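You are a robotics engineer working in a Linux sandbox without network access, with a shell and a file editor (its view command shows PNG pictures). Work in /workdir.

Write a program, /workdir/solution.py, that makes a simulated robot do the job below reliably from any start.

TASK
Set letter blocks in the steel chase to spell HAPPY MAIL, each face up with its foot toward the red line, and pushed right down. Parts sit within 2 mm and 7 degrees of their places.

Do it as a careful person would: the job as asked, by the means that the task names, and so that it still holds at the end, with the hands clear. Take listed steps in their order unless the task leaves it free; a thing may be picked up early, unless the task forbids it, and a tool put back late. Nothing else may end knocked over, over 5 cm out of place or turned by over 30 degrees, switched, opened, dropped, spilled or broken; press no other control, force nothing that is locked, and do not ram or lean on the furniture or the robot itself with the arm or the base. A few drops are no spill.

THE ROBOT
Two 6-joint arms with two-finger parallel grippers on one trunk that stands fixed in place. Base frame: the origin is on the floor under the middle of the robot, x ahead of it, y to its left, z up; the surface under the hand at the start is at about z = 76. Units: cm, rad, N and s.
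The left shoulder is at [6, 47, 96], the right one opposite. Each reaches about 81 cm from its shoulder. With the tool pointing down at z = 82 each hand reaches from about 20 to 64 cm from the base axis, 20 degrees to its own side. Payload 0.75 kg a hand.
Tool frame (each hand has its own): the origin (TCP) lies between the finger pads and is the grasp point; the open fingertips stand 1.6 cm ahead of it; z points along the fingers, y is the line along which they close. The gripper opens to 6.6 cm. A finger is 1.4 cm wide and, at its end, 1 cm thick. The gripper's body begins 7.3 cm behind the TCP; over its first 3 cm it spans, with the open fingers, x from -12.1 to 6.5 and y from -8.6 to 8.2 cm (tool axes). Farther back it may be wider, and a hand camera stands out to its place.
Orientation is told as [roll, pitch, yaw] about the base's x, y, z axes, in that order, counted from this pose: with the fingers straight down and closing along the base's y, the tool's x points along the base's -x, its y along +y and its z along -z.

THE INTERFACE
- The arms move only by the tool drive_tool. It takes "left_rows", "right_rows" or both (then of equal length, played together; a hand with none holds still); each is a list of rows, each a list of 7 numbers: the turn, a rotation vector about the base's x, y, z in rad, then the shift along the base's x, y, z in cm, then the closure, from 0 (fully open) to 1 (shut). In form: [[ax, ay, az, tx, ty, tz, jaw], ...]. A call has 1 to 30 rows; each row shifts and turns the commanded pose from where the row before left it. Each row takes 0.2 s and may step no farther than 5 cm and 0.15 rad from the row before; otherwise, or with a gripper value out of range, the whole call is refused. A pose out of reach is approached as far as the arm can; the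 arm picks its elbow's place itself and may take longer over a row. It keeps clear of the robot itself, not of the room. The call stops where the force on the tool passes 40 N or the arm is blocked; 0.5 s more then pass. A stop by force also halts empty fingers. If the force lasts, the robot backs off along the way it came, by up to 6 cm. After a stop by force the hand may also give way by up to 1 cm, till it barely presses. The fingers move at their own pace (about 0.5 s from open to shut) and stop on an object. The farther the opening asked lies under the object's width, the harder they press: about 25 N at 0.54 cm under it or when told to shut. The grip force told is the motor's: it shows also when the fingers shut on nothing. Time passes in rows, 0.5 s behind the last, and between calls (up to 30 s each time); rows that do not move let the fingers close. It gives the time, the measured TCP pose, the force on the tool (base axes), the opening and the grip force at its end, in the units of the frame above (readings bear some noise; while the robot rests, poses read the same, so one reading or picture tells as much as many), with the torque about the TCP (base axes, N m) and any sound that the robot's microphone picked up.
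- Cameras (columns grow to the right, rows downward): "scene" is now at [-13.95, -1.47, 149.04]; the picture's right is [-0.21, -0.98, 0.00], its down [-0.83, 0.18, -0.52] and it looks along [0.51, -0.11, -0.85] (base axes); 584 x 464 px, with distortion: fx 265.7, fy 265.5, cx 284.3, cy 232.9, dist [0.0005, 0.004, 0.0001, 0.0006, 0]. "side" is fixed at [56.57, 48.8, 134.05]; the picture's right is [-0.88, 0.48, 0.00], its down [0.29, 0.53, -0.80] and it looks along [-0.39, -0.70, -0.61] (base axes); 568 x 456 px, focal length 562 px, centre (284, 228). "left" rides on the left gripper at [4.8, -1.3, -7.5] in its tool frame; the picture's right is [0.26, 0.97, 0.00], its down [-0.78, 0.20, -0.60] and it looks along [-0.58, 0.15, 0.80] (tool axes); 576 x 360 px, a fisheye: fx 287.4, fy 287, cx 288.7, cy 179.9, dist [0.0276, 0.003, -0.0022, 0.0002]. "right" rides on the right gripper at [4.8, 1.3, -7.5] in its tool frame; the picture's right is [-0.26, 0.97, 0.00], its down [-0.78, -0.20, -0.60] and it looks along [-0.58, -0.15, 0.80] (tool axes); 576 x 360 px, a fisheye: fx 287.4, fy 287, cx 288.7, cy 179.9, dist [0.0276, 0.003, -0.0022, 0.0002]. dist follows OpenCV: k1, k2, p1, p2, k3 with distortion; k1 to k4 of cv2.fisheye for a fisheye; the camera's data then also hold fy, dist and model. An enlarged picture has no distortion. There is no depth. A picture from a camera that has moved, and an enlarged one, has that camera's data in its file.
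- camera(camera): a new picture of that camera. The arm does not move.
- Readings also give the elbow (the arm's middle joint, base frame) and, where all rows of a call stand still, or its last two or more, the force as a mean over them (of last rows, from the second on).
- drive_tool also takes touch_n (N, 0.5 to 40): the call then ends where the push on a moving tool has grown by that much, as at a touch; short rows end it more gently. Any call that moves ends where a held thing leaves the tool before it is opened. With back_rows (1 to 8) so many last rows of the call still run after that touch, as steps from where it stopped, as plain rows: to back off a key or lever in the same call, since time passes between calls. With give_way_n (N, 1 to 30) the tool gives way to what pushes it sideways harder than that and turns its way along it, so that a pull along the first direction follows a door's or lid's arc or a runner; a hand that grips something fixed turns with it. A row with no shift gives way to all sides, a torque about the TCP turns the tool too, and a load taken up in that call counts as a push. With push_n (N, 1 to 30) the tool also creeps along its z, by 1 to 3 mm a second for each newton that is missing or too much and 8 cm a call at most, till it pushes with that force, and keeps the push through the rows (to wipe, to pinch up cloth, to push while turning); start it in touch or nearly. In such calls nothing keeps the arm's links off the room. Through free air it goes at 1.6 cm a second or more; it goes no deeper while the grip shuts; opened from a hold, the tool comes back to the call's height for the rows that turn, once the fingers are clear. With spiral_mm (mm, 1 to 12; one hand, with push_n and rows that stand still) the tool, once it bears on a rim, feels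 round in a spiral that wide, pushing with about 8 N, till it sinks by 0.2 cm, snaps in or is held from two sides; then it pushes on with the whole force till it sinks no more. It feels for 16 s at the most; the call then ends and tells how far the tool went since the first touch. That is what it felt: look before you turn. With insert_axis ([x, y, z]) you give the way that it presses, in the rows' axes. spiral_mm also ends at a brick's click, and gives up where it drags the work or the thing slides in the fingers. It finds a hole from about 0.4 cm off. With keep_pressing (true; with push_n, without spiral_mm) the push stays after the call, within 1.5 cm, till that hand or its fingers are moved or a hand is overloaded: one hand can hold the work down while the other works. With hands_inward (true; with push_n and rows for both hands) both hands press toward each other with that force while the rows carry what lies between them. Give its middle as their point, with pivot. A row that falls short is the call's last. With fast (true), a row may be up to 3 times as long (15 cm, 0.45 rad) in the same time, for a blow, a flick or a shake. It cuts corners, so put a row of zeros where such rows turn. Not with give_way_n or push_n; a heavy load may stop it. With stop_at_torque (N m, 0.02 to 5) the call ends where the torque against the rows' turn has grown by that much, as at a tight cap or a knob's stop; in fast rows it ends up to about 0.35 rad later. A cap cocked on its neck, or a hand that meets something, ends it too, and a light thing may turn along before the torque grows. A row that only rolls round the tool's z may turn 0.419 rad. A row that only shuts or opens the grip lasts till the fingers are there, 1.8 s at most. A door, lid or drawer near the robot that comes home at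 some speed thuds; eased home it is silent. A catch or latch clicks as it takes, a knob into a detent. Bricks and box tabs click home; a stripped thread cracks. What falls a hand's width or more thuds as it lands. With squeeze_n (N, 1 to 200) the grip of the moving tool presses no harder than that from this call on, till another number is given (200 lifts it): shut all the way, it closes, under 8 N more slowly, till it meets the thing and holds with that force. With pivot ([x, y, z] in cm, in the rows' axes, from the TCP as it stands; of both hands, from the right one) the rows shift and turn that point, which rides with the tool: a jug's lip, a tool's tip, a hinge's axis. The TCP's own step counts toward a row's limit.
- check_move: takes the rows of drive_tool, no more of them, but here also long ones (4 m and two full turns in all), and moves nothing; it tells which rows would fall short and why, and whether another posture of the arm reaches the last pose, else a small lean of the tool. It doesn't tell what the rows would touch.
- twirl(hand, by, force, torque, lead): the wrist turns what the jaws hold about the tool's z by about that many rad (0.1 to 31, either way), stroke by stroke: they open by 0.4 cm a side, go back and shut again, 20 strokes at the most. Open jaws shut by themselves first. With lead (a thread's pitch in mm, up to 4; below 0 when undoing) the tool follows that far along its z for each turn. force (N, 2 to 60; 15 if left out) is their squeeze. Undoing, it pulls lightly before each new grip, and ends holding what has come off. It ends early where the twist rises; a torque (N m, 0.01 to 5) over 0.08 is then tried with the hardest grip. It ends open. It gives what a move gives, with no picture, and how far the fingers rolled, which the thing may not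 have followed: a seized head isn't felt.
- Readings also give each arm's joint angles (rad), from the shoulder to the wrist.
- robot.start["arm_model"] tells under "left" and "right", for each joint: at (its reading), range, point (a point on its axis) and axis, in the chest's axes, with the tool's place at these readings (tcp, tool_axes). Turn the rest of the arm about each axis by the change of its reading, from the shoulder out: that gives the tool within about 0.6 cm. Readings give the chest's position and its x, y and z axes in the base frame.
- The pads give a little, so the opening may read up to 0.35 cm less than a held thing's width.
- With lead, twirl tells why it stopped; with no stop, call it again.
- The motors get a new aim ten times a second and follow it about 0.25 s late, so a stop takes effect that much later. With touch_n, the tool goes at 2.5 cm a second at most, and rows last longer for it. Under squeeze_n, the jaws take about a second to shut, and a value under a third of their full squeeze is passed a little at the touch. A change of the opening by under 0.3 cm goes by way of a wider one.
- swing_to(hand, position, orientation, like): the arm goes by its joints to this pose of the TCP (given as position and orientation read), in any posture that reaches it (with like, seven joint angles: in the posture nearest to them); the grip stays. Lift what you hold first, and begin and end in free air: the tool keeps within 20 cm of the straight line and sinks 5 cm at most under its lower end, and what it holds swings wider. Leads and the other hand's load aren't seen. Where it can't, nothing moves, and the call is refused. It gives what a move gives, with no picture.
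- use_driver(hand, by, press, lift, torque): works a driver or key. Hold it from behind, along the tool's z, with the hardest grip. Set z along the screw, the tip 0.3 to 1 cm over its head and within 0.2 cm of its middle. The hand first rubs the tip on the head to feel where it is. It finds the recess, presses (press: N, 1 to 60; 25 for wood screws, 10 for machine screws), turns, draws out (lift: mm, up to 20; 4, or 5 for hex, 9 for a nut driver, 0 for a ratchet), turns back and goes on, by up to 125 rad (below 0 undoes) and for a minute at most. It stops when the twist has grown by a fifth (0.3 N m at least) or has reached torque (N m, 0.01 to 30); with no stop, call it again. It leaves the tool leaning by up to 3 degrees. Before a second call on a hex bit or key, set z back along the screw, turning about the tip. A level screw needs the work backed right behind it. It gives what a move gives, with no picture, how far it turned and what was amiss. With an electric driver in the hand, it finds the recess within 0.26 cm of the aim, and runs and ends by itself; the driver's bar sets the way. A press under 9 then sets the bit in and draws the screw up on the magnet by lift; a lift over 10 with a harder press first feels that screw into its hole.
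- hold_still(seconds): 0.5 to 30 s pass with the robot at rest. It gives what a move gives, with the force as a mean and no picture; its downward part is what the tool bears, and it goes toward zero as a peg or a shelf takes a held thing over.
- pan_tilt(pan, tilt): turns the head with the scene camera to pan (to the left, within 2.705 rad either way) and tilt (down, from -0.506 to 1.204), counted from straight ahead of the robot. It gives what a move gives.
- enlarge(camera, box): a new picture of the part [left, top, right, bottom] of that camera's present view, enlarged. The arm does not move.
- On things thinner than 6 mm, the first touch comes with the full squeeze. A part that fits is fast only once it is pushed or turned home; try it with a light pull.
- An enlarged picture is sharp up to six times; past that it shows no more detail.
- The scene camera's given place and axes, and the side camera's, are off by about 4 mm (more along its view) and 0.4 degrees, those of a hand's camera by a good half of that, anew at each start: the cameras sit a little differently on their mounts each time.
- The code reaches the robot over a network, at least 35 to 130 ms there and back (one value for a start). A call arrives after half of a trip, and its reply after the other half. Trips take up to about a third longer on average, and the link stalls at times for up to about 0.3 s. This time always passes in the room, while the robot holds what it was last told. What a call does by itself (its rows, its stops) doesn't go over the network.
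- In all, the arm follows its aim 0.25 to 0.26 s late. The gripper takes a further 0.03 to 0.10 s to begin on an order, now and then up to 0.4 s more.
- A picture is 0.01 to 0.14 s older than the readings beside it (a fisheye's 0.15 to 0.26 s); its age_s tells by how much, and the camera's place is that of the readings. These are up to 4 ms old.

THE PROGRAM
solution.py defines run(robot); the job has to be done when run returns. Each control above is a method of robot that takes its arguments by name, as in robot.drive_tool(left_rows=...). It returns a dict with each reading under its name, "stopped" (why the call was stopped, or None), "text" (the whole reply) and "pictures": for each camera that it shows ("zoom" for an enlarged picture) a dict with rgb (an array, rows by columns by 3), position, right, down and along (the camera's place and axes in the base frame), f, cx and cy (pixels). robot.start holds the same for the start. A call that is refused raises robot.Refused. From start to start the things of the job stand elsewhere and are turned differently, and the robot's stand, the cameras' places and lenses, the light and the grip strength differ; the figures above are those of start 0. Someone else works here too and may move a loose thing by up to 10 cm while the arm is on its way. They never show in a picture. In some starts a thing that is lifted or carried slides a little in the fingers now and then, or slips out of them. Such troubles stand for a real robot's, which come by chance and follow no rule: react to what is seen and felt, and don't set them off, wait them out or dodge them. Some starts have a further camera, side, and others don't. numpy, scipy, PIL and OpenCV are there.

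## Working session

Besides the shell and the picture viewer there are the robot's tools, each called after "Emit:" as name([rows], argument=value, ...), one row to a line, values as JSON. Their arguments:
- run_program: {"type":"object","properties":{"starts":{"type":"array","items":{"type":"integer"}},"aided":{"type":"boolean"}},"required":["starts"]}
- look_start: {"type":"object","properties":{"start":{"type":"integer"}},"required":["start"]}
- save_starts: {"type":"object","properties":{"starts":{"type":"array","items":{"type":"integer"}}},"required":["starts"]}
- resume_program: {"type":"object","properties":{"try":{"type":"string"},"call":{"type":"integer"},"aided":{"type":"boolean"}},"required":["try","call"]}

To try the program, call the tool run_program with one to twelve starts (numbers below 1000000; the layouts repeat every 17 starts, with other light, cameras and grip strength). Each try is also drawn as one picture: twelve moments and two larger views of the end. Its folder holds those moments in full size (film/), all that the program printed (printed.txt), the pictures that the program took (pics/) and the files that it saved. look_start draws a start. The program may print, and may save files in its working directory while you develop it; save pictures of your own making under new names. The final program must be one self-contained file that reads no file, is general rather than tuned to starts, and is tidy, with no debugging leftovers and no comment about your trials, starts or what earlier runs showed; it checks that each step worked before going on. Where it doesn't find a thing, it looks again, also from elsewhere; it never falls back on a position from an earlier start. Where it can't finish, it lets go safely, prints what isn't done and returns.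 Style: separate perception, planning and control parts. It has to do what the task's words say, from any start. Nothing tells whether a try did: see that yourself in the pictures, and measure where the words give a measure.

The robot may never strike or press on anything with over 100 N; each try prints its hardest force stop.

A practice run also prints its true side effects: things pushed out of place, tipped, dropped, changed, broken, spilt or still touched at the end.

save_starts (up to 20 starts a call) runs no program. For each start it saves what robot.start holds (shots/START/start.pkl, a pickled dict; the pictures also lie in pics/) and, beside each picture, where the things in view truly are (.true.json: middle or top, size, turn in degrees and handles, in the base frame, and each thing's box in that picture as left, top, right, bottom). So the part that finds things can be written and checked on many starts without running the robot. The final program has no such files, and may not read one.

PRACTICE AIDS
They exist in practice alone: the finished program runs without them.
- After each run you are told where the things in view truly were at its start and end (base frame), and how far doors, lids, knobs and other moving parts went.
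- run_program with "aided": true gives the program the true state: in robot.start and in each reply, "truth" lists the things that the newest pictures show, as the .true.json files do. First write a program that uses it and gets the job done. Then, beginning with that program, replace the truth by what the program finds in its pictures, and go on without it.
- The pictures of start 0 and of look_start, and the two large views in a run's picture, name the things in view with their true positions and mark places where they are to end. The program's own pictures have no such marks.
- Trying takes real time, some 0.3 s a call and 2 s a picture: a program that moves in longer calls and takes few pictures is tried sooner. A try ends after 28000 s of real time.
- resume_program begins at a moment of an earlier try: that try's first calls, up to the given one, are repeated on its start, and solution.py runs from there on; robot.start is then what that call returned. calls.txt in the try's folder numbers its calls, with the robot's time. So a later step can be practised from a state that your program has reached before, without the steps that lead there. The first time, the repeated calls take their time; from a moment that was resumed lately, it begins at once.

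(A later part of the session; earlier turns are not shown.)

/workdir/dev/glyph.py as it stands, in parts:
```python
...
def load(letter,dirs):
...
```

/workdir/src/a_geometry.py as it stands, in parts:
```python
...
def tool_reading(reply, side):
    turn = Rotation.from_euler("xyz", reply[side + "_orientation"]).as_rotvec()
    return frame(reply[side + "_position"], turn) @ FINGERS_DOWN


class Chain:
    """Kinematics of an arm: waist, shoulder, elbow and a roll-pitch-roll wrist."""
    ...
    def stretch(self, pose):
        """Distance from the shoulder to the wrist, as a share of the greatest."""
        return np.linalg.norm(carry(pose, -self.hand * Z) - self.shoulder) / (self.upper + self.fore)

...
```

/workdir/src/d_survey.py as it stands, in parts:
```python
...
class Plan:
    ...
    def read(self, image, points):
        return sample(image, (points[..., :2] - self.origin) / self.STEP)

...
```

```bash
cd /workdir; cat src/f_planning.py src/g_control.py
```

```text
# ======================================================================
# Planning
# ======================================================================

TRAVEL_Z = TABLE_Z + TRAY_FLOOR + BLOCK_HEIGHT + 4.5
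LEANS, STEEP_LEANS = np.radians([0, -7, 7, -14, 14, -22, 22]), np.radians([-29, -35, -42])
MOST_LEAN = np.radians(28)
RELAY_COST, FAIR_COST = 3.5, 7.0

FINGERTIP_CORNERS = FINGERTIP + box_corners((-0.7, 0.7), (0, 1.0), [0])
FINGER_PLANES = ConvexHull(np.vstack([FINGER_BLADE, FINGERTIP_CORNERS])).equations
BLOCK_EDGES = np.vstack([np.linspace(a, b, 11) for a, b in itertools.combinations(BLOCK_CORNERS, 2)
                         if (a != b).sum() == 1])


@dataclass
class Grip:
    """A way to hold a block. At an even quarter the fingers lie on its head and its foot."""
    quarter: int
    lean: float
    depth: float = 1.05
    opening: float = 3.0

    @property
    def hold(self):
        """The tool's pose in the block's frame."""
        aside = 0.4 * np.sin(self.lean)
        tips = frame(turn=self.quarter * np.pi / 2 * Z) @ frame((-aside, 0, abs(aside) - self.depth))
        return tips @ FINGERS_DOWN @ frame(turn=self.lean * Y) @ frame(-FINGERTIP)

    def at(self, pose):
        """The tool's pose for a block that lies so, turned about the fingertips so that they close level."""
        tool = pose @ self.hold
        tips, closing = carry(tool, FINGERTIP), tool[:3, 1]
        return frame(tips, np.cross(closing, unit(closing * [1, 1, 0]))) @ frame(-tips) @ tool


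@dataclass
class Transfer:
    """One block taken by one hand to a pocket; with no slot, to the chase's margin; with no goal, aside."""
    cost: float
    side: str
    block: Block
    grip: Grip
    goal: np.ndarray = None
    slot: int = None


def fingertips(tool, opening):
    """The corners of both fingers' ends."""
    return carry(tool, np.vstack([(FINGERTIP_CORNERS + opening / 2 * Y) * [1, side, 1] for side in (-1, 1)]))


def cheapest(transfers, good_enough=0.0):
    """The first transfer that costs less than what is good enough, else the cheapest; None if there is none."""
    best = None
    for transfer in filter(None, transfers):
        if transfer.cost < (best.cost if best else np.inf):
            best = transfer
            if best.cost < good_enough:
                break
    return best


@dataclass
class Planner:
    """Chooses blocks, hands, grips and places to look from. Bumps are points where the fingers were held up."""
    scene: Scene
    eyes: dict
    bumps: list

    def strain(self, side, pose):
        """What it costs a hand to be at a pose; infinite out of reach."""
        chain = self.eyes[side].chain
        if chain.stretch(pose) > 0.99:
            return np.inf
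        reading = self.eyes[side].reading_for(pose, rounds=1)
        q, stretch = chain.solve(reading), chain.stretch(reading)
        if stretch > 0.965 or (q < chain.limits[:, 0] + 0.15).any() or (q > chain.limits[:, 1] - 0.15).any():
            return np.inf
        return max(0, stretch - 0.9) ** 2 * 400

    def others(self, block):
        """Points on the edges of all the other blocks."""
        return np.reshape([carry(b.pose, BLOCK_EDGES) for b in self.scene.blocks if b is not block], (-1, 3))

    def crowding(self, tool, opening, obstacles):
        """What it costs that the fingers come near the obstacles or the floor."""
        local = carry(inverse(tool), obstacles)
        local[:, 1] = np.abs(local[:, 1]) - opening / 2
        beside = (local @ FINGER_PLANES[:, :3].T + FINGER_PLANES[:, 3]).max(1).min(initial=np.inf)
        tips = fingertips(tool, opening)
        below = (tips[:, 2] - self.scene.floor(tips)).min()
        return 70 * max(0, 0.28 - beside, 0.2 - below) ** 2

    def grips(self, block, quarters, leans):
        """The ways to take a block up with the hand at one of these leans, as transfers with no goal."""
        obstacles = np.vstack([self.others(block), carry(block.pose, BLOCK_EDGES), *self.bumps])

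        def awkwardness(grip):
            unusual = abs(grip.opening - Grip.opening) + 2 * (Grip.depth - grip.depth)
            return unusual + self.crowding(grip.at(block.pose), grip.opening, obstacles)

        for quarter, lean in itertools.product(quarters, leans):
            square = block.pose @ Grip(quarter, 0).hold
            slant, own_lean = square[2, 1], lean - lean_of(square)
            if abs(slant) < 0.65 and -0.6 < own_lean < 1.15:
                grip = min((Grip(quarter, own_lean, depth, opening)
                            for depth in (Grip.depth, 0.7) for opening in (Grip.opening, 2.6, 3.6)), key=awkwardness)
                cost = 3 * lean ** 2 + 9 * own_lean ** 2 + 20 * slant ** 2 + awkwardness(grip)
                for side in self.eyes:
                    yield Transfer(cost + self.strain(side, raised(grip.at(block.pose), 1.5)), side, block, grip)

    def lead_to(self, grips, goal, slot=None):
        """The cheapest of the grips that also reaches the goal, or None."""
        transfers = []
        for t in grips:
            tool = goal @ t.grip.hold
            if t.cost < np.inf and abs(t.grip.lean) < MOST_LEAN:
                others = self.others(t.block)
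                cost = t.cost + self.strain(t.side, raised(tool, 1.5))
                cost += max(self.crowding(tool, opening, others) for opening in (2 * BLOCK_HALF, t.grip.opening))
                view_blocked = slot is not None and slot + np.sign(t.grip.hold[0, 0]) in self.scene.placed
                transfers.append(replace(t, cost=cost + 2 * view_blocked, goal=goal, slot=slot))
        return cheapest(transfers)

    def free(self, pose, half, block):
        """Whether no other loose block lies that near to a pose."""
        return not any(within(pose, half, b.pose[:3, 3]) for b in self.scene.loose if b is not block)

    def direct(self, block, slot):
        return self.lead_to(self.grips(block, (0, 2), LEANS), self.scene.chase @ seat(slot), slot)

    def relay(self, block, slot):
        """A transfer to the chase's margin, from where the block can go on to the slot; its cost is that of both."""
        grips = list(self.grips(block, range(4), LEANS))
        rest = replace(self, scene=replace(self.scene, loose=[b for b in self.scene.loose if b is not block]))
        transfers = []
        for place, quarter in itertools.product(range(len(TEXT)), range(4)):
            goal = self.scene.chase @ stand(place, quarter)
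            first = self.lead_to(grips, goal) if self.free(goal, (2.6, 2.6), block) else None
            second = first and rest.direct(Block(block.letter, goal), slot)
            if second:
                transfers.append(replace(first, cost=first.cost + second.cost + RELAY_COST))
        return cheapest(transfers)

    def aside(self, block):
        return cheapest(self.grips(block, range(4), [*LEANS, *STEEP_LEANS]))

    def fill(self, slot):
        """The next transfer toward filling a slot, or None; twin letters are shared out between their slots."""
        slots = [slot] + [s for s in self.scene.empty_slots if TEXT[s] == TEXT[slot] and s != slot]
        blocks = [b for b in self.scene.loose if b.letter == TEXT[slot] and b.upright]
        if not blocks:
            return None
        options = {(block, s): self.direct(block, s) for block in blocks for s in slots}
        block = min(itertools.permutations(blocks), key=lambda order: sum(
            options[pair].cost if options[pair] else 10 for pair in zip(order, slots)))[0]
        if not self.free(self.scene.chase @ seat(slot), (2.2, 3.4), block):
            return None
        return cheapest((way(block, slot) for way in (self.direct, self.relay)), RELAY_COST)

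    def next_transfer(self):
        """First what lies askew, then the slots from left to right, last what is in the way; None if nothing."""
        scene = self.scene
        on_chase = [block for block in scene.loose if within(scene.chase, CHASE_HALF, block.pose[:3, 3])]
        askew = [block for block in scene.loose if not block.upright or (block in on_chase and not block.foot_known)]
        return (cheapest(map(self.aside, askew)) or cheapest(map(self.fill, scene.empty_slots), FAIR_COST)
                or cheapest(map(self.aside, on_chase)))

    def clearing(self, side, block, hold):
        """A pose for a held block on a free spot of the tray, as upright as the hand can set it."""
        scene, others = self.scene, self.others(block)
        tipped = frame(turn=(np.clip(lean_of(hold), -MOST_LEAN, MOST_LEAN) - lean_of(hold)) * hold[:3, 1])
        tipped[:3, 3] = -carry(tipped, BLOCK_CENTRE) * [1, 1, 0] - carry(tipped, BLOCK_CORNERS)[:, 2].min() * Z
        spots = [carry(block.pose, BLOCK_CENTRE)]
        if scene.tray is not None:
            spots = carry(scene.tray, box_corners(*[np.linspace(3.5 - h, h - 3.5, int(h)) for h in TRAY_HALF], [0]))
        goals = [frame((*spot[:2], scene.floor(spot)), yaw * Z) @ tipped
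                 for spot in spots for yaw in np.radians(np.arange(0, 360, 45))]

        def cost(goal):
            nearest = np.linalg.norm((others - carry(goal, BLOCK_CENTRE))[:, :2], axis=1).min(initial=4.0)
            return (self.strain(side, raised(goal @ hold, 1.5)) + 2 * (4.0 - nearest) ** 2
                    + 0.05 * np.linalg.norm((goal - block.pose)[:3, 3]))

        return min(goals, key=cost)

    def ranked(self, poses):
        """The (hand, tool pose) pairs that are within reach, the easiest first, from (cost, hand, pose) items."""
        costs = [(cost + self.strain(side, pose), side, pose) for cost, side, pose in poses]
        return [(side, pose) for cost, side, pose in sorted(costs, key=lambda item: item[0]) if cost < np.inf]

    def foot_lookouts(self, block):
        """Where the block's head or foot can be seen from."""
        lookouts = []
        for side, quarter, lean in itertools.product(self.eyes, range(4), LEANS):
            tool = raised(Grip(quarter, lean).hold, 4.0)
            aside = (tool @ inverse(self.eyes[side].mount))[1, 3]
            pose = block.pose @ frame((np.sign(aside) * 7.0 - aside) * Y) @ tool
            lookouts.append((12 * lean ** 2 + 0.5 * (quarter % 2 == 0), side, pose))
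        return self.ranked(lookouts)

    def seat_lookouts(self, slot, busy_side):
        """Where a set block and the chase beside it can be seen from, best with the hand that is at work."""
        goal = self.scene.chase @ seat(slot)
        return self.ranked((12 * lean ** 2 + 2 * (side != busy_side) + 0.1 * quarter, side,
                            raised(goal @ Grip(quarter, lean).hold, 3.0))
                           for side, quarter, lean in itertools.product(self.eyes, (0, 2), LEANS))

    def search_lookouts(self, centre, phase):
        """Where the table can be seen from many sides, along a spiral round a point."""
        for step in range(50):
            spot = centre[:2] + 3.2 * np.sqrt(step) * np.array([np.cos(2.4 * step + phase), np.sin(2.4 * step + phase)])
            pose = frame((*spot, TRAVEL_Z), (1.75 * step + phase) * Z) @ frame(-7 * X) @ FINGERS_DOWN
            if WORK_AREA[0] < spot[0] < WORK_AREA[1] and WORK_AREA[2] < spot[1] < WORK_AREA[3]:
                yield from self.ranked((0, side, pose) for side in self.eyes)[:1]


# ======================================================================
# Control: one arm
# ======================================================================

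class Setback(Exception):
    """A step did not work as meant."""


class Arm:
    """Moves a hand to true poses, making up for the friction and the sag of its joints."""

    # How far a joint's aim has to lie from it while it moves back or forth; the shoulder's lag grows with the reach.
    BACK_LAG = np.array([-2.3, -3.0, -13.5, -3.5, -4.0, -3.0]) / 1000
    FORTH_LAG = np.array([2.3, -4.0, 2.0, 3.5, 4.0, 3.0]) / 1000
    BACK_LAG_PER_CM = np.array([0, -0.85, 0, 0, 0, 0]) / 1000
    LEAST_MOVE = np.array([0.4, 0.5, 0.8, 1.5, 1.5, 3.0]) / 1000
    LENS_BOX = [170, 0, 410, 200]

    def __init__(self, robot, side):
        self.robot, self.side = robot, side
        self.chain = Chain(robot.start, side)
        self.eye = HandEye(self.chain, robot.start, side)
        self.rest = frame((32, 45 * np.sign(self.chain.shoulder[1]), 104)) @ FINGERS_DOWN
        self.trim = np.zeros((2, 6))
        self.aim, self.jaw = None, 0.0
        self.block, self.hold = None, None
        self.note(robot.start)

    def note(self, reply):
        self.reading, self.opening = tool_reading(reply, self.side), reply[self.side + "_opening"]
        return reply

    @property
    def pose(self):
        return self.eye.true_pose(self.reading)

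    @property
    def held(self):
        """The pose of the block in the fingers."""
        return self.pose @ inverse(self.hold)

    def swing(self, reading):
        """Goes through free air to a pose as read, which also makes the aim known."""
        angles = Rotation.from_matrix((reading @ FINGERS_DOWN)[:3, :3]).as_euler("xyz")
        reply = self.note(self.robot.swing_to(hand=self.side, position=reading[:3, 3].tolist(),
                                              orientation=angles.tolist(),
                                              like=self.chain.as_told(self.chain.solve(reading)).tolist()))
        self.aim = None if reply["stopped"] else reading

    def play(self, steps):
        """Plays turn-and-shift steps of any length, and lets the arm come to rest."""
        rows = []
        for step in steps + [np.zeros(6)] * 2:
            parts = int(max(np.linalg.norm(step[:3]) / 0.145, np.linalg.norm(step[3:]) / 4.8)) + 1
            rows += [[*(np.array(step) / parts).tolist(), self.jaw]] * parts
        for first in range(0, len(rows), 30):
            reply = self.note(self.robot.drive_tool(**{self.side + "_rows": rows[first:first + 30]}))
            if reply["stopped"]:
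                self.aim = None
                raise Setback(f"the {self.side} hand was stopped: {reply['stopped']}")

    def lag(self, q, ways):
        """The lead that joints need to move back (-1) or forth (1), or to stay where they are (0)."""
        back = self.BACK_LAG + self.BACK_LAG_PER_CM * self.chain.reach(q)[1] + self.trim[0]
        forth = self.FORTH_LAG + self.trim[1]
        return (forth + back) / 2 + ways * (forth - back) / 2

    def drive(self, goal, pace=2.5, free=True):
        """Goes straight to a pose as read, about pace cm a row; in free air it learns from what it misses."""
        start, end = self.chain.solve(self.reading), self.chain.solve(goal)
        shift = goal[:3, 3] - self.reading[:3, 3]
        count = int(max(np.linalg.norm(shift) / pace, np.abs(end - start).max() / 0.11)) + 1
        path = [start]
        for share in (1 - np.cos(np.linspace(0, np.pi, count + 1)[1:])) / 2:
            reading = self.chain.pose(start + share * (end - start))
            reading[:3, 3] = self.reading[:3, 3] + share * shift
            path.append(self.chain.solve(reading))
        ways = np.sign(np.diff(path, axis=0)) * (np.ptp(path, axis=0) > self.LEAST_MOVE)
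        aims = [self.aim] + [self.chain.pose(q + self.lag(q, way)) for q, way in zip(path[1:], ways)]
        self.aim = aims[-1]
        self.play([np.r_[turn_of(new @ inverse(old)), (new - old)[:3, 3]] for old, new in zip(aims, aims[1:])])
        if free and np.linalg.norm((goal - self.reading)[:3, 3]) < 0.45:
            missed = np.clip(end - self.chain.solve(self.reading), -0.006, 0.006)
            self.trim += 0.12 * missed * [ways[-1] < 0, ways[-1] > 0]

    def go(self, pose, pace=2.5, free=True):
        goal = self.eye.reading_for(pose)
        if self.chain.stretch(goal) > 0.992:
            raise Setback(f"a pose is out of the {self.side} hand's reach")
        self.drive(goal, pace, free)

    def settle(self, pose, tolerance, leeway=0.22):
        """Corrects the hand until it is over the pose to within the tolerance, and within the leeway of its height."""
        for slack in np.linspace(1, 2, 8):
            now = self.pose
            off = (pose - now)[:3, 3]
            turned = np.linalg.norm(step_to(now, pose)[3:]) > 0.012 * slack
            if np.linalg.norm(off[:2]) < tolerance * slack and abs(off[2]) < leeway and not turned:
                return
            goal = (pose if turned else now).copy()
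            goal[:3, 3] = pose[:3, 3] - np.clip(off[2], -leeway / 2, leeway / 2) * Z
            self.go(goal)
        if np.linalg.norm((pose - self.pose)[:3, 3]) > 0.6:
            raise Setback(f"something is in the {self.side} hand's way")

    def lower(self, pose):
        """Sinks slowly toward a pose; gives how far above it the hand was held up."""
        self.go(pose, pace=0.35, free=False)
        return (self.pose - pose)[2, 3]

    def touch_down(self, pose):
        """Lowers the held block until it stands; gives how far above the tool's pose that is."""
        for depth in (0.3, 0.6, 0.9):
            if self.lower(raised(pose, -depth)) > 0.3:
                break
        return (self.pose - pose)[2, 3]

    def release(self, opening):
        """Stops pressing and opens the fingers."""
        self.go(self.pose, free=False)
        self.set_opening(opening)
        self.block = None

    def rise(self, height):
        """Goes up until the tool is at least at that height, drawing in where the reach demands it."""
        if self.aim is None:
            self.play([[0, 0, 0, 0, 0, 1.2]] * 4)
            self.swing(raised(self.reading, 1.0))
        if self.aim is None:
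            raise Setback(f"the {self.side} hand is not free")
        if self.pose[2, 3] < height - 0.3:
            goal = raised(self.reading, height - self.pose[2, 3])
            while self.chain.stretch(goal) > 0.985:
                goal[:2, 3] += 0.2 * unit((self.chain.shoulder - goal[:3, 3])[:2])
            self.drive(goal, pace=1.2)

    def travel(self, pose, height):
        """Goes to a pose by a way on which the tool stays at least at that height."""
        self.rise(height)
        self.go(raised(pose, max(0, height - pose[2, 3])))
        if pose[2, 3] < height:
            self.go(pose, pace=1.0)

    def park(self):
        if np.linalg.norm((self.reading - self.rest)[:3, 3]) > 3 or self.aim is None:
            self.rise(TRAVEL_Z)
            self.rise(94)
            self.swing(self.rest)

    def set_opening(self, opening):
        self.jaw = 1 - opening / FULL_OPENING
        self.play([])

    def holds_block(self):
        return self.jaw == 1 and 1.55 < self.opening < 2.25

    def picture(self, enlarged):
        self.eye.follow(self.reading)
        if enlarged:
            return View(self.robot.enlarge(camera=self.side, box=self.LENS_BOX)["pictures"]["zoom"])
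        return View(self.robot.camera(camera=self.side)["pictures"][self.side])

    def look(self, enlarged=True):
        """What the hand's camera sees, with the fingers marked as hiding."""
        view = self.picture(enlarged)
        for body in FingersShape(max(self.opening, 2 * BLOCK_HALF * self.holds_block())).bodies():
            view.cover(carry(self.eye.mount, body))
        return view
```

```bash
cd /workdir; cat src/h_job.py; cat dev/hooks.py dev/provoke.py dev/wrap.py dev/pv1.txt
```

```text
# ======================================================================
# Control: the job
# ======================================================================

MOST_ROUNDS, MOST_TRANSFERS, MOST_VAIN_SEARCHES = 16, 60, 2
HEAD_POSES = [(0.0, 0.98), (0.0, 0.98), (0.2, 0.9), (-0.2, 1.05)]


class Job:
    def __init__(self, robot):
        self.robot = robot
        self.arms = {side: Arm(robot, side) for side in ("left", "right")}
        self.eyes = {side: arm.eye for side, arm in self.arms.items()}
        self.calibrated, self.busy_side = set(), None
        self.scene, self.lost_at, self.bumps = None, None, []
        self.unchecked, self.reseated = list(POCKET_X), Counter()
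        self.transfers = self.idle_rounds = self.vain_searches = 0

    @property
    def planner(self):
        return Planner(self.scene, self.eyes, self.bumps)

    def run(self):
        """Works in rounds, each from a fresh look at the table; gives whether the job is done."""
        for _ in range(MOST_ROUNDS):
            try:
                self.withdraw()
                self.survey()
                if not self.scene.empty_slots and not self.unchecked:
                    return True
                self.work()
            except (Setback, self.robot.Refused) as setback:
                print("Looking again:", setback)
        return False

    def withdraw(self):
        """Frees the hands and takes them out of the head camera's way."""
        for arm in self.arms.values():
            if arm.block is not None and arm.holds_block():
                self.set_aside(arm)
            elif arm.block is not None:
                self.lost_at, arm.block = arm.pose[:3, 3], None
                arm.set_opening(Grip.opening)
        for arm in self.arms.values():
            arm.park()

    def give_up(self):
        """Leaves with the hands empty and clear, as far as that goes, and tells what isn't done."""
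        for _ in range(3):
            try:
                self.withdraw()
                break
            except (Setback, self.robot.Refused) as setback:
                print("The hands are not clear:", setback)
        empty = self.scene.empty_slots if self.scene else list(POCKET_X)
        for label, slots in (("Not set:", empty), ("Not checked:", [s for s in self.unchecked if s not in empty])):
            if slots:
                print(label, ", ".join(f"{TEXT[slot]} in place {slot + 1}" for slot in slots))

    def survey(self):
        """Reads the table anew, with the head turned otherwise where the last looks led to nothing."""
        pan, dip = HEAD_POSES[self.idle_rounds % len(HEAD_POSES)]
        self.idle_rounds += 1
        self.robot.pan_tilt(pan=pan, tilt=dip)
        wide = View(self.robot.camera(camera="scene")["pictures"]["scene"])
        views = [View(self.robot.enlarge(camera="scene", box=box)["pictures"]["zoom"]) for box in zoom_boxes(wide)]
        scene = read_scene(views, self.scene)
        if scene is None:
            raise Setback("the chase was not found")
        for eye in self.eyes.values():
            eye.loosen(0.1)
        self.scene = scene

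    def work(self):
        while (self.scene.empty_slots or self.unchecked) and self.transfers < MOST_TRANSFERS:
            if not self.scene.empty_slots:
                self.inspect(self.unchecked[-1])
            elif self.scene.lost_letters and self.vain_searches < MOST_VAIN_SEARCHES:
                self.vain_searches += not self.search_for(self.scene.lost_letters[0])
            elif (transfer := self.planner.next_transfer()) is None:
                raise Setback("no block can be taken to its pocket")
            elif transfer.side not in self.calibrated:
                self.take_up(transfer.side)
            elif transfer.goal is not None and not transfer.block.foot_known:
                self.find_foot(transfer.block)
            else:
                self.transfers += 1
                self.carry_out(transfer)

    # ---- Looking with the hands

    def take_up(self, side):
        """The arm, with the other one out of its way and its errors known."""
        for other, arm in self.arms.items():
            if other != side:
                arm.park()
        if side not in self.calibrated:
            self.calibrate(self.arms[side])
            self.calibrated.add(side)
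        self.busy_side = side
        return self.arms[side]

    def look_from(self, side, pose):
        """The arm, with its open hand at the pose."""
        arm = self.take_up(side)
        arm.travel(pose, TRAVEL_Z)
        arm.set_opening(FULL_OPENING)
        return arm

    def calibrate(self, arm):
        """Finds the fingers in the hand's camera, and then the hand from three looks at the chase."""
        toward = np.sign(arm.chain.shoulder[1] - self.scene.chase[1, 3])
        spot = self.scene.chase[:3, 3] + [0, 4 * toward, 0]
        spot[1] = toward * max(toward * spot[1], 0)
        poses = [frame(spot + height * Z, toward * yaw * Z) @ FINGERS_DOWN
                 for height, yaw in ((11, 0), (8, -0.6), (7, -1.2))]
        arm.set_opening(FULL_OPENING)
        view = View(self.robot.start["pictures"][arm.side])
        for pose in poses + [None]:
            if arm.eye.find_fingers(view, arm.opening):
                break
            if pose is None:
                raise Setback(f"the {arm.side} fingers were not found")
            arm.travel(raised(pose, 4), TRAVEL_Z)
            view = arm.picture(enlarged=False)
        for pose in poses:
            arm.travel(pose, TRAVEL_Z)
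            self.find_chase(arm, arm.look(enlarged=pose is poses[-1]))

    def find_chase(self, arm, view):
        """Corrects the hand's pose by the chase in this picture or, failing that, in a wide one."""
        others = [block for block in self.scene.blocks if block is not arm.block]
        if not arm.eye.sight_chase(view, self.scene.chase, others):
            held = [Block(arm.block.letter, arm.held)] if arm.block else []
            if not arm.eye.sight_chase(arm.look(enlarged=False), self.scene.chase, others + held):
                raise Setback("the chase is not where it was")

    def find_foot(self, block):
        """Looks at a side of a block whose letter reads the same upside down."""
        for side, pose in self.planner.foot_lookouts(block)[:4]:
            arm = self.look_from(side, pose)
            view = arm.look()
            if not arm.eye.sight_block(view, self.scene, block, STANDING_DOUBT):
                raise Setback(f"{block.letter} is not where it was")
            if not block.upright:
                return
            as_believed = arm.eye.faces_foot(view, block)
            if as_believed is not None:
                block.pose = block.pose @ frame(turn=np.pi * (not as_believed) * Z)
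                block.foot_known = True
                return
        raise Setback(f"the foot of {block.letter} was not seen")

    def search_for(self, letter):
        """Looks over the table from near by for a block that the head's camera doesn't show."""
        print("Searching for", letter)
        centre = self.lost_at
        if centre is None:
            centre = (self.scene.chase if self.scene.tray is None else self.scene.tray)[:3, 3]
        for side, lookout in self.planner.search_lookouts(centre, phase=self.vain_searches):
            arm = self.look_from(side, lookout)
            for pose in arm.eye.guess_blocks(arm.look(enlarged=False), letter, self.scene.blocks):
                block = Block.as_seen(letter, pose)
                transfer = self.planner.aside(block)
                if transfer and self.approach(transfer):
                    self.scene.loose.append(block)
                    return True
        return False

    def inspect(self, slot):
        """Looks at a set block once more, after all its neighbours are in."""
        lookouts = self.planner.seat_lookouts(slot, self.busy_side)
        if not lookouts:
            raise Setback(f"no hand gets over {TEXT[slot]}")
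        arm = self.look_from(*lookouts[0])
        self.find_chase(arm, arm.look())
        self.unchecked.remove(slot)
        self.check_seat(arm, slot)

    def check_seat(self, arm, slot):
        """Counts a set block as loose again unless it is right down in its pocket."""
        block, goal = self.scene.placed[slot], self.scene.chase @ seat(slot)
        block.pose = goal
        if not arm.eye.sight_block(arm.look(), self.scene, block, SEATED_DOUBT):
            raise Setback(f"{block.letter} is not in its pocket")
        off, leniency = step_to(goal, block.pose), 1 + 0.2 * self.reseated[slot]
        if max(np.linalg.norm(off[:2]) / 0.3, off[2] / 0.12, np.linalg.norm(off[3:]) / 0.07) > leniency:
            print(f"{block.letter} is not right down")
            self.reseated[slot] += 1
            self.scene.loose.append(self.scene.placed.pop(slot))

    # ---- Moving blocks

    def carry_out(self, transfer):
        arm, block, grip = self.take_up(transfer.side), transfer.block, transfer.grip
        planned = block.pose
        if not self.approach(transfer):
            raise Setback(f"{block.letter} is not where it was")
        if (np.abs(step_to(planned, block.pose)) > [0.7, 0.7, 0.7, 0.15, 0.15, 0.25]).any():
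            return
        self.unchecked = list(POCKET_X)
        self.pick(arm, block, grip)
        if transfer.goal is None:
            self.set_aside(arm)
        elif transfer.slot is None:
            self.stand_on_margin(arm, transfer.goal, grip.opening)
        else:
            self.insert(arm, transfer.goal, grip.opening)
            self.scene.loose.remove(block)
            self.scene.placed[transfer.slot] = block
            self.check_seat(arm, transfer.slot)
        self.idle_rounds = 0

    def approach(self, transfer):
        """Brings the open hand over the block and measures that; False where it doesn't show there."""
        arm, block, grip = self.take_up(transfer.side), transfer.block, transfer.grip
        arm.travel(raised(grip.at(block.pose), 3.2), TRAVEL_Z)
        arm.set_opening(grip.opening)
        return arm.eye.sight_block(arm.look(), self.scene, block, STANDING_DOUBT)

    def pick(self, arm, block, grip):
        grasp = grip.at(block.pose)
        arm.go(raised(grasp, 1.6), pace=0.8)
        arm.settle(raised(grasp, 1.6), 0.1, leeway=0.35)
        if arm.lower(raised(grasp, 0.1)) < 0.45:
            arm.settle(grasp, 0.15, leeway=0.15)
        if (arm.pose - grasp)[2, 3] > 0.3:
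            self.bumps.extend(fingertips(arm.pose, grip.opening))
            raise Setback(f"the fingers did not get down beside {block.letter}")
        arm.set_opening(0)
        missed = step_to(grasp, arm.pose)[:3] * [1, 0, 1]
        arm.block, arm.hold = block, grip.hold @ frame(missed)
        if not arm.holds_block():
            raise Setback(f"{block.letter} is not between the fingers")

    def check_hold(self, arm):
        """Measures the held block and the chase in one picture."""
        view, shape = arm.look(), self.scene.shape_of(arm.block.letter, arm.held)
        hold = arm.eye.measure_hold(view, shape, arm.hold) if arm.holds_block() else None
        if hold is None:
            raise Setback(f"{arm.block.letter} is not in the fingers as it was")
        arm.hold = hold
        self.find_chase(arm, view)

    def hover_over(self, arm, pose, tolerance):
        """Brings the held block from above to just over a pose."""
        if abs(lean_of(arm.hold)) > MOST_LEAN + 0.05:
            raise Setback(f"{arm.block.letter} has turned in the fingers")
        arm.go(raised(pose, 0.75) @ arm.hold, pace=0.6)
        arm.settle(raised(pose, 0.7) @ arm.hold, 0.15)
        self.check_hold(arm)
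        arm.settle(raised(pose, 0.5) @ arm.hold, tolerance)

    @staticmethod
    def leave(arm, pose, opening):
        """Lets go of the held block, which stands at the pose, and lifts the fingers clear of it."""
        arm.block.pose = pose
        arm.release(opening)
        arm.go(raised(arm.pose, 2.5), pace=0.6)

    def stand_on_margin(self, arm, goal, opening):
        arm.travel(raised(goal, 2.0) @ arm.hold, TRAVEL_Z + 0.3)
        self.check_hold(arm)
        self.hover_over(arm, goal, 0.08)
        if arm.touch_down(goal @ arm.hold) > 0.5:
            raise Setback(f"something is under {arm.block.letter}")
        self.leave(arm, goal, opening)

    def insert(self, arm, goal, opening):
        """Tries the pocket's mouth lightly, and pushes the block right down once it has entered."""
        mouth, aside = raised(goal, POCKET_DEPTH), np.zeros(3)
        arm.travel(raised(mouth, 2.0) @ arm.hold, TRAVEL_Z + 0.3)
        self.check_hold(arm)
        for _ in range(8):
            self.hover_over(arm, mouth @ frame(aside), 0.04)
            arm.lower(mouth @ frame(aside - 0.55 * Z) @ arm.hold)
            self.check_hold(arm)
            off = carry(inverse(mouth) @ arm.held, -BLOCK_HEIGHT * Z) + BLOCK_HEIGHT * Z
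            if off[2] + 2 * np.abs(off[:2]).max() < -0.1 and tilt(arm.held) < 0.1:
                arm.lower(goal @ frame(off * [0.5, 0.5, 0] - 0.4 * Z) @ arm.hold)
                self.check_hold(arm)
                if (arm.held - goal)[2, 3] < 0.4 and tilt(arm.held) < 0.1:
                    return self.leave(arm, goal, opening)
            aside[:2] = np.clip(aside[:2] - 0.7 * off[:2], -0.13, 0.13)
            arm.go(raised(arm.pose, (mouth - arm.held)[2, 3] + 1.2), pace=0.6)
            self.check_hold(arm)
        raise Setback(f"{arm.block.letter} did not go into its pocket")

    def set_aside(self, arm):
        """Stands the held block on a free spot; one that the hand can't quite turn up falls the last bit."""
        arm.rise(TRAVEL_Z + 0.5)
        hold = arm.eye.measure_hold(arm.look(), LETTERS[arm.block.letter], arm.hold)
        if hold is not None:
            arm.hold = hold
        goal = self.planner.clearing(arm.side, arm.block, arm.hold)
        arm.travel(raised(goal, 1.0) @ arm.hold, TRAVEL_Z + 0.5)
        arm.settle(raised(goal, 1.0) @ arm.hold, 0.15)
        arm.touch_down(goal @ arm.hold)
        self.leave(arm, standing(goal), Grip.opening)


def run(robot):
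    job = Job(robot)
    if job.run():
        print(f"{TEXT} is set.")
    else:
        job.give_up()
def install(say):
    import sys
    G=globals(); G['sys']=sys; G['print']=(lambda p:lambda *a,**k:(p(*a,**k),k or say('PRINT',*a)))(print)
    def hook(cls,name,after=None,before=None):
        f=getattr(cls,name) if cls else G[name]
        def g(*a,**k):
            b=before(*a,**k) if before else None
            r=f(*a,**k)
            if after: after(r,b,*a,**k)
            return r
        if cls: setattr(cls,name,g)
        else: G[name]=g
    mm=lambda s:np.r_[s[:3]*10,np.degrees(s[3:])]
    last={}
    hook(None,'search',lambda r,b,*a,**k:last.update(match=r[1]))
    def fitted(r,b,view,shape,prior,spread,*a):
        n=[k for k,v in LETTERS.items() if v is shape or SUNK_LETTERS[k] is shape] or [type(shape).__name__[:5]]
        say('   fit',n[0],'match %.2f sup %.2f'%(last['match'],r.support),'d',mm(step_to(prior,r.pose)),'sd',mm(np.sqrt(np.diag(spread))))
        if 'FITS' in G:
            import copy; v=copy.copy(view); v.clear=view.clear.astype(np.uint8); v.rgb=last.setdefault(id(view),(view.rgb.astype(np.uint8),view))[0]; view.tag=v.tag=getattr(view,'tag',len(FITS)); last.pop(id(view)); FITS.append((v,shape,prior,r))
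    hook(None,'fit',fitted)
    hook(Job,'carry_out',before=lambda j,t:say('TRANSFER',t.block.letter,t.side,t.grip,t.slot,'%.1f'%t.cost,t.block.pose[:3,3]))
    hook(Job,'survey',lambda r,b,j:say('SURVEY chase',j.scene.chase[:3,3],'placed',{s:b.letter for s,b in j.scene.placed.items()},'loose',''.join(b.letter for b in j.scene.loose)))
    hook(Job,'calibrate',lambda r,b,j,a:say('CALIB',a.side,a.eye.errors*np.r_[[57.3]*6,1e3,1e3,[1]*6,[57.3]*3]))
    hook(HandEye,'faces_foot',lambda r,b,*a:say('  foot as believed',r))
    hook(HandEye,'measure_hold',lambda r,b,e,v,l,h:r is not None and say('  hold change',mm(step_to(inverse(h),inverse(r)))))
    hook(HandEye,'sight',lambda r,b,e,v,s,p,*a:r is not None and s is not CHASE and say('  block moved',mm(step_to(p,r))))
    def went(r,b,a,pose,*x,**k):
        n=a.pose; say('    go',a.side[0],pose[:3,3],'off mm',(n-pose)[:3,3]*10,'deg',np.degrees(turn_of(n@inverse(pose))),'' if k.get('free',True) else 'CONTACT')
    hook(Arm,'go',went)
    hook(Arm,'settle',lambda r,b,a,p,*x,**k:say('  settled',(a.pose-p)[:3,3]*10))
    def checked(r,b,j,a):
        h=inverse(j.scene.chase)@a.held; c=carry(h,-BLOCK_HEIGHT*Z); say('  HELD',a.block.letter,"foot mm",np.array([(c[0]%PITCH-PITCH/2),c[1]-POCKET_Y,c[2]])*10,'tilt %.1f'%np.degrees(tilt(h)),'depth %.2f'%-carry(a.hold,FINGERTIP)[2])
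    hook(Job,'check_hold',checked)
    hook(Job,'survey',before=lambda *a:say('survey...'))
    hook(Job,'set_aside',before=lambda j,a:say('ASIDE',a.block.letter))
    hook(Job,'inspect',before=lambda j,s:say('INSPECT',s))
    hook(Job,'check_seat',lambda r,b,j,a,s:say('  SEAT',s,a.side[0],mm(step_to(j.scene.chase@seat(s),b.pose))),lambda j,a,s:j.scene.placed[s])
    hook(HandEye,'guess_blocks',lambda r,b,*a:say('  GUESSES',[(p[:3,3],int(np.degrees(tilt(p)))) for p in r]))
    hook(Arm,'set_opening',lambda r,b,a,o:say('  opening',o,a.opening))
install(say)
def provoke(say):
    """Development only: lets blocks go at chosen moments."""
    G=globals(); n={'t':0}; plan=PROVOKE
    ins=Job.insert
    def insert(j,arm,goal,opening):
        n['t']+=1; what=plan.get(n['t'])
        if what is None: return ins(j,arm,goal,opening)
        say('PROVOKE',what); mouth=raised(goal,POCKET_DEPTH)
        if what[0]=='drop':      # somewhere on the way
            arm.rise(TRAVEL_Z+.3); p=arm.pose; q=raised(mouth,2)@arm.hold
            p[:2,3]+=what[1]*(q-p)[:2,3]; arm.go(p)
        if what[0]=='onto':      # over the edge of the nearest other block
            arm.rise(TRAVEL_Z+.3); p=arm.pose; h=arm.held
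            b=min((b for b in j.scene.loose if b is not arm.block),key=lambda b:np.linalg.norm((b.pose-h)[:2,3]))
            p[:2,3]+=(b.pose-h)[:2,3]-what[1]*unit((b.pose-h)[:2,3]); arm.go(p)
        if what[0] in('mouth','half'):
            arm.travel(raised(mouth,2)@arm.hold,TRAVEL_Z+.3); j.check_hold(arm); j.hover_over(arm,mouth@frame(what[1]),.04)
        arm.set_opening(3.4); arm.jaw=1.0; arm.play([])
        raise Setback('provoked')
    Job.insert=insert
provoke(say)


# ---- development wrapper ----
_run = run
def run(robot):
    import pickle, time, traceback
    np.set_printoptions(precision=2, suppress=True, linewidth=220)
    calls = []; out = open('diag.txt', 'w')
    def say(*a): print('[%d]' % len(calls), *a, file=out, flush=True)
    def strip(r):
        r = dict(r); r['pictures'] = {k: {a: b for a, b in p.items() if a != 'rgb'} for k, p in r.get('pictures', {}).items()}; return r
    class Proxy:
        Refused = robot.Refused; start = robot.start
        def __getattr__(self, name):
            def call(**kw):
                r = getattr(robot, name)(**kw); calls.append((name, kw, strip(r)))
                if r.get('stopped'): say('STOP', r['stopped'], r['text'][:200])
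                return r
            return call
    exec(HOOKS, globals(), {'say': say})
    try: _run(Proxy())
    except Exception: traceback.print_exc(); say(traceback.format_exc())
    finally: pickle.dump((strip(robot.start), calls), open('log.pkl', 'wb'))
{1:('mouth',(0.3,0,0)),3:('onto',1.5),5:('mouth',(0,0.45,0)),7:('drop',0.6),9:('mouth',(0.55,0.1,0))}
```

```bash
cd /workdir; ls runs/017_start5 runs/017_start0; head -8 runs/017_start5/printed.txt | cut -c1-300; head -12 runs/017_start5/calls.txt | cut -c1-250; cat dev/lib.py dev/b2.py dev/sum.py dev/pics.py; ls shots | tr '\n' ' '
```

```text
runs/017_start0:
calls.txt
diag.txt
film
film.png
log.pkl
pics
printed.txt
solution.py

runs/017_start5:
calls.txt
diag.txt
film
film.png
log.pkl
pics
printed.txt
solution.py
Looking again: it found no way there; nothing moved
Looking again: it found no way there; nothing moved
Looking again: it found no way there; nothing moved
Looking again: it found no way there; nothing moved
Looking again: it found no way there; nothing moved
Looking again: it found no way there; nothing moved
Looking again: it found no way there; nothing moved
Looking again: it found no way there; nothing moved
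1 1.8 s drive_tool
2 2.7 s swing_to
3 4.4 s swing_to
4 5.8 s drive_tool
5 6.7 s drive_tool
6 7.7 s drive_tool
7 8.6 s drive_tool
8 9.6 s drive_tool
9 10.5 s drive_tool
10 11.4 s drive_tool
11 12.4 s drive_tool
12 13.3 s drive_tool
import sys,json,glob,pickle,time,os
from PIL import Image
for f in sorted(glob.glob('/workdir/src/[a-z]_*.py')): exec(compile(open(f).read(),f,'exec'))
np.set_printoptions(precision=3,suppress=True,linewidth=200)
def loadpic(f):
    d=json.load(open(f[:-4]+'.json')); d['rgb']=np.array(Image.open(f).convert('RGB')); return d
def sheet(ims,cols,name='/workdir/pics/a.png',sc=1):
    ims=[Image.fromarray(p if p.dtype==np.uint8 else np.clip(p,0,255).astype(np.uint8)).convert('RGB') for p in ims]
    ims=[i.resize((int(i.size[0]*sc),int(i.size[1]*sc)),Image.LANCZOS) for i in ims]
    w=max(i.size[0] for i in ims); h=max(i.size[1] for i in ims)
    W=Image.new('RGB',(w*cols,h*((len(ims)+cols-1)//cols)))
    for j,i in enumerate(ims): W.paste(i,((j%cols)*w,(j//cols)*h))
    W.save(name)
def overlay(view,items,gamma=.7,mask=True):
    im=(255*(view.rgb/255.)**gamma).astype(np.uint8).copy()
    if mask:
        e=cv2.morphologyEx(view.clear,cv2.MORPH_GRADIENT,np.ones((2,2)))>0; im[e]=(80,80,255)
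    for shape,pose in items:
        P,T,C=shape.edges(inverse(pose)[:3,3]); u=view.project(carry(pose,P))
        for (x,y),c in zip(np.round(u).astype(int),C):
            if 0<=x<im.shape[1]-1 and 0<=y<im.shape[0]-1: im[y:y+2,x:x+2]=(0,255,0) if c.any() else (255,255,0)
    return im
def crop(view,items,centre,half=100,sc=4,gamma=.6):
    x0,y0=(np.array(centre)-half).astype(int); M=np.array([[sc,0,-x0*sc],[0,sc,-y0*sc]],float)
    im=cv2.warpAffine((255*(view.rgb/255.)**gamma).astype(np.uint8),M,(2*half*sc,)*2,flags=cv2.INTER_CUBIC)
    for shape,pose,col in items:
        P,T,C=shape.edges(inverse(pose)[:3,3]); u=(view.project(carry(pose,P))-[x0,y0])*sc
        for x,y in np.round(u).astype(int): cv2.circle(im,(int(x),int(y)),1,col,-1)
    return im
def asview(d):
    v=View.__new__(View); v.__dict__.update(d); v.rgb=v.rgb.astype(np.float32); v.clear=v.clear.astype(np.float32); return v
exec(open('/workdir/dev/b1.py').read().split("if __name__")[0])
import inspect
src=open('/workdir/src/d_survey.py').read().replace("best > 0.3))","best > 0.2)); self.best=best"); exec(src)
for d in sys.argv[1:]:
  S=surveys(d)
  for i,V,T in S[::max(1,len(S)//4)]:
    t0=time.time(); P=Plan(V,78.4); B=P.find_blanks(); o=[]
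    for b in B[:6]:
        t=min((t for t in T.values() if 'block' in t['name']),key=lambda t:np.linalg.norm(np.array(t['centre'][:2])-b.pose[:2,3])); e=b.pose[:2,3]-t['centre'][:2]
        sc=P.read(P.best,b.pose[None,None,:2,3])[0,0]
        o.append('%.2f:'%sc+('%s%s(%.1f,%.1f)'%(t['name'][7],'*' if t.get('tilt',0)>45 else '',*e) if np.linalg.norm(e)<2 else '?(%.0f,%.0f)'%tuple(b.pose[:2,3])))
    print(d[-8:],i,'%.1fs'%(time.time()-t0),'lying',[t['name'][7] for t in T.values() if t.get('tilt',0)>45 and 'block' in t['name']],*o)
import re,sys
for d in sys.argv[1:]:
    L=open(d+'/diag.txt').read().split('\n'); out=[]
    for l in L:
        if 'TRANSFER' in l:
            w=l.split(); m=re.search(r'quarter=(\d), lean=np.float64\((.*?)\).*\) (\w+) ',l); out.append('%s%s>%s%s(%.0f)'%(w[0],w[2],m[3][0],w[3][0],float(m[2])*57.3))
        elif 'ASIDE' in l: out.append('ASIDE')
        elif 'INSPECT 9' in l: out.append(l.split()[0]+'INSP')
        elif 'Traceback' in l: out.append('CRASH')
        elif 'CONTACT' in l: out[-1]+='.'
        elif 'STOP' in l: out.append('STOP'+l[:60])
        elif 'PRINT' in l: out.append('\n   !'+l.split('PRINT')[1].replace('Looking again:','').strip()+'! ')
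    print(d,' '.join(out))
# python3 dev/pics.py run cols scale call... -> sheet of the pictures taken in those calls
exec(open('/workdir/dev/replay.py').read().split('def replay')[0])
R=Fake(sys.argv[1]); ims=[]
for i,(n,k,r) in enumerate(R.calls):
    fs=[R.files.pop(0) for _ in r['pictures']]
    if fs and any(str(i+1)==a or ('-' in a and int(a.split('-')[0])<=i+1<=int(a.split('-')[1])) for a in sys.argv[4:]):
        im=(255*(np.array(Image.open(fs[0]).convert('RGB'))/255)**.7).astype(np.uint8); cv2.putText(im,str(i+1),(5,25),0,.8,(255,0,0),2); ims.append(im)
sheet(ims,int(sys.argv[2]),sc=float(sys.argv[3]))
0 1 10 11 12 13 14 15 16 2 3 4 5 6 7 8 9 
```

```bash
cd /workdir; cat dev/b1.py dev/replay.py; cat > /tmp/q.py <<'E'
exec(open('/workdir/dev/lib.py').read())
s,calls=pickle.load(open('runs/017_start5/log.pkl','rb'))
for side in ('left','right'):
    c=Chain(s,side); r=tool_reading(s,side); print(side,r[:3,3],c.stretch(r))
for n,k,r in calls[:6]:
    print(n,{a:(b if a in('hand','position') else '') for a,b in k.items()},[ (r[x+'_position'],round(Chain(s,x).stretch(tool_reading(r,x)),3)) for x in('left','right')], r['stopped'])
for i in range(17):
    s=pickle.load(open(f'shots/{i}/start.pkl','rb'))
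    print(i,[(np.round(s[x+'_position']).tolist(),round(Chain(s,x).stretch(tool_reading(s,x)),3)) for x in('left','right')])
E
python3 /tmp/q.py
```

```text
exec(open('/workdir/dev/replay.py').read().split('def replay')[0])
def surveys(d):
    R=Fake(d); out=[]; cur=[]
    for i,(n,k,r) in enumerate(R.calls):
        fs=[R.files.pop(0) for _ in r['pictures']]
        if n=='enlarge' and k['camera']=='scene':
            p=dict(r['pictures']['zoom']); p['rgb']=np.array(Image.open(fs[0]).convert('RGB')); cur.append((View(p),r.get('truth',[])))
            if len(cur)==3: out.append((i+1,[c[0] for c in cur],{(t['name'],tuple(t['centre'])):t for c in cur for t in c[1] if 'centre' in t})); cur=[]
    return out
if __name__=='__main__':
    S=surveys(sys.argv[1]); print([s[0] for s in S])
    sheet([np.rot90(Plan(S[int(a)][1],78.4).rgb[60:900,40:440][:,::-1],-1)[:,::-1] for a in sys.argv[2:]],1,sc=1.5)
    print([t for t in S[-1][2].values() if 'block' in t['name']][:2])
exec(open('/workdir/dev/lib.py').read())
FITS=[]
class End(BaseException): pass
class Fake:
    class Refused(Exception): pass
    def __init__(s,d,upto=10**9):
        s.d=d; s.start,s.calls=pickle.load(open(d+'/log.pkl','rb')); s.i=0; s.upto=upto; s.files=sorted([f for f in glob.glob(d+'/pics/*.png') if '/000_' not in f],key=lambda f:int(os.path.basename(f).split('_')[0])); s.fill(s.start,0)
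    def fill(s,r,i):
        for k,p in r['pictures'].items(): p['rgb']=np.array(Image.open(s.files.pop(0) if i else f'{s.d}/pics/000_{k}.png').convert('RGB'))
        return r
    def __getattr__(s,name):
        def call(**kw):
            if s.i>=min(len(s.calls),s.upto): raise End
            n,k,r=s.calls[s.i]; s.i+=1
            if n!=name: print('diverged at',s.i,n,name); raise End
            return s.fill(dict(r,pictures={a:dict(b) for a,b in r['pictures'].items()}),s.i)
        return call
def replay(d,upto=10**9,quiet=False):
    R=Fake(d,upto); np.set_printoptions(precision=2)
    exec(open('/workdir/dev/hooks.py').read(),globals(),{'say':lambda *a:quiet or print('[%d]'%R.i,*a)})
    j=Job(R)
    try: j.run()
    except End: pass
    return j
def show_fits(F,cols=3,sc=1):
    ims=[];last=None
    for v,s,p,r in F:
        if v.tag==last: items.append((s,r.pose)); ims[-1]=overlay(v,items)
        else: items=[(s,r.pose)]; ims.append(overlay(v,items))
        last=v.tag
    sheet(ims,cols,sc=sc)
if __name__=='__main__':
    j=replay(sys.argv[1],int(sys.argv[2]) if len(sys.argv)>2 else 10**9,quiet=True); show_fits(FITS[-int(sys.argv[3]) if len(sys.argv)>3 else -9:])
left [ 30.36  18.29 107.97] 0.8175702193425263
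right [ 35.25  -3.47 102.09] 0.970589094691082
drive_tool {'left_rows': ''} [([30.29, 18.33, 112.92], np.float64(0.87)), ([35.25, -3.46, 102.08], np.float64(0.971))] None
swing_to {'hand': 'left', 'position': [30.29, 18.33, 113.92], 'orientation': '', 'like': ''} [([30.23, 18.35, 113.42], np.float64(0.878)), ([35.25, -3.46, 102.07], np.float64(0.971))] None
swing_to {'hand': 'left', 'position': [32.0, 45.0, 104.0], 'orientation': '', 'like': ''} [([32.22, 44.81, 103.48], np.float64(0.634)), ([35.25, -3.46, 102.06], np.float64(0.97))] None
drive_tool {'right_rows': ''} [([32.12, 44.86, 103.35], np.float64(0.631)), ([35.29, -3.43, 106.16], np.float64(1.0))] None
drive_tool {'right_rows': ''} [([32.11, 44.87, 103.34], np.float64(0.631)), ([35.26, -3.48, 106.16], np.float64(0.999))] None
drive_tool {'right_rows': ''} [([32.1, 44.87, 103.34], np.float64(0.631)), ([35.19, -3.57, 106.18], np.float64(1.0))] None
0 [([34.0, 11.0, 102.0], np.float64(0.872)), ([38.0, -17.0, 99.0], np.float64(0.819))]
1 [([32.0, 16.0, 106.0], np.float64(0.839)), ([27.0, -10.0, 106.0], np.float64(0.866))]
2 [([36.0, 22.0, 108.0], np.float64(0.827)), ([32.0, -15.0, 103.0], np.float64(0.822))]
3 [([37.0, 20.0, 102.0], np.float64(0.802)), ([33.0, -12.0, 104.0], np.float64(0.871))]
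4 [([33.0, 14.0, 104.0], np.float64(0.849)), ([26.0, -12.0, 108.0], np.float64(0.855))]
5 [([30.0, 18.0, 108.0], np.float64(0.818)), ([35.0, -3.0, 102.0], np.float64(0.971))]
6 [([28.0, 9.0, 109.0], np.float64(0.906)), ([38.0, -18.0, 101.0], np.float64(0.818))]
7 [([32.0, 15.0, 102.0], np.float64(0.802)), ([34.0, -9.0, 97.0], np.float64(0.861))]
8 [([33.0, 26.0, 106.0], np.float64(0.746)), ([35.0, -7.0, 103.0], np.float64(0.924))]
9 [([37.0, 20.0, 102.0], np.float64(0.808)), ([28.0, -7.0, 106.0], np.float64(0.91))]
10 [([37.0, 20.0, 102.0], np.float64(0.806)), ([34.0, -9.0, 102.0], np.float64(0.888))]
11 [([36.0, 21.0, 101.0], np.float64(0.779)), ([34.0, -9.0, 97.0], np.float64(0.854))]
12 [([38.0, 24.0, 102.0], np.float64(0.784)), ([33.0, -13.0, 105.0], np.float64(0.86))]
13 [([37.0, 19.0, 100.0], np.float64(0.804)), ([31.0, -17.0, 105.0], np.float64(0.806))]
14 [([32.0, 15.0, 102.0], np.float64(0.803)), ([38.0, -18.0, 100.0], np.float64(0.816))]
15 [([33.0, 13.0, 105.0], np.float64(0.865)), ([32.0, -16.0, 105.0], np.float64(0.819))]
16 [([34.0, 10.0, 99.0], np.float64(0.859)), ([40.0, -23.0, 101.0], np.float64(0.803))]
```

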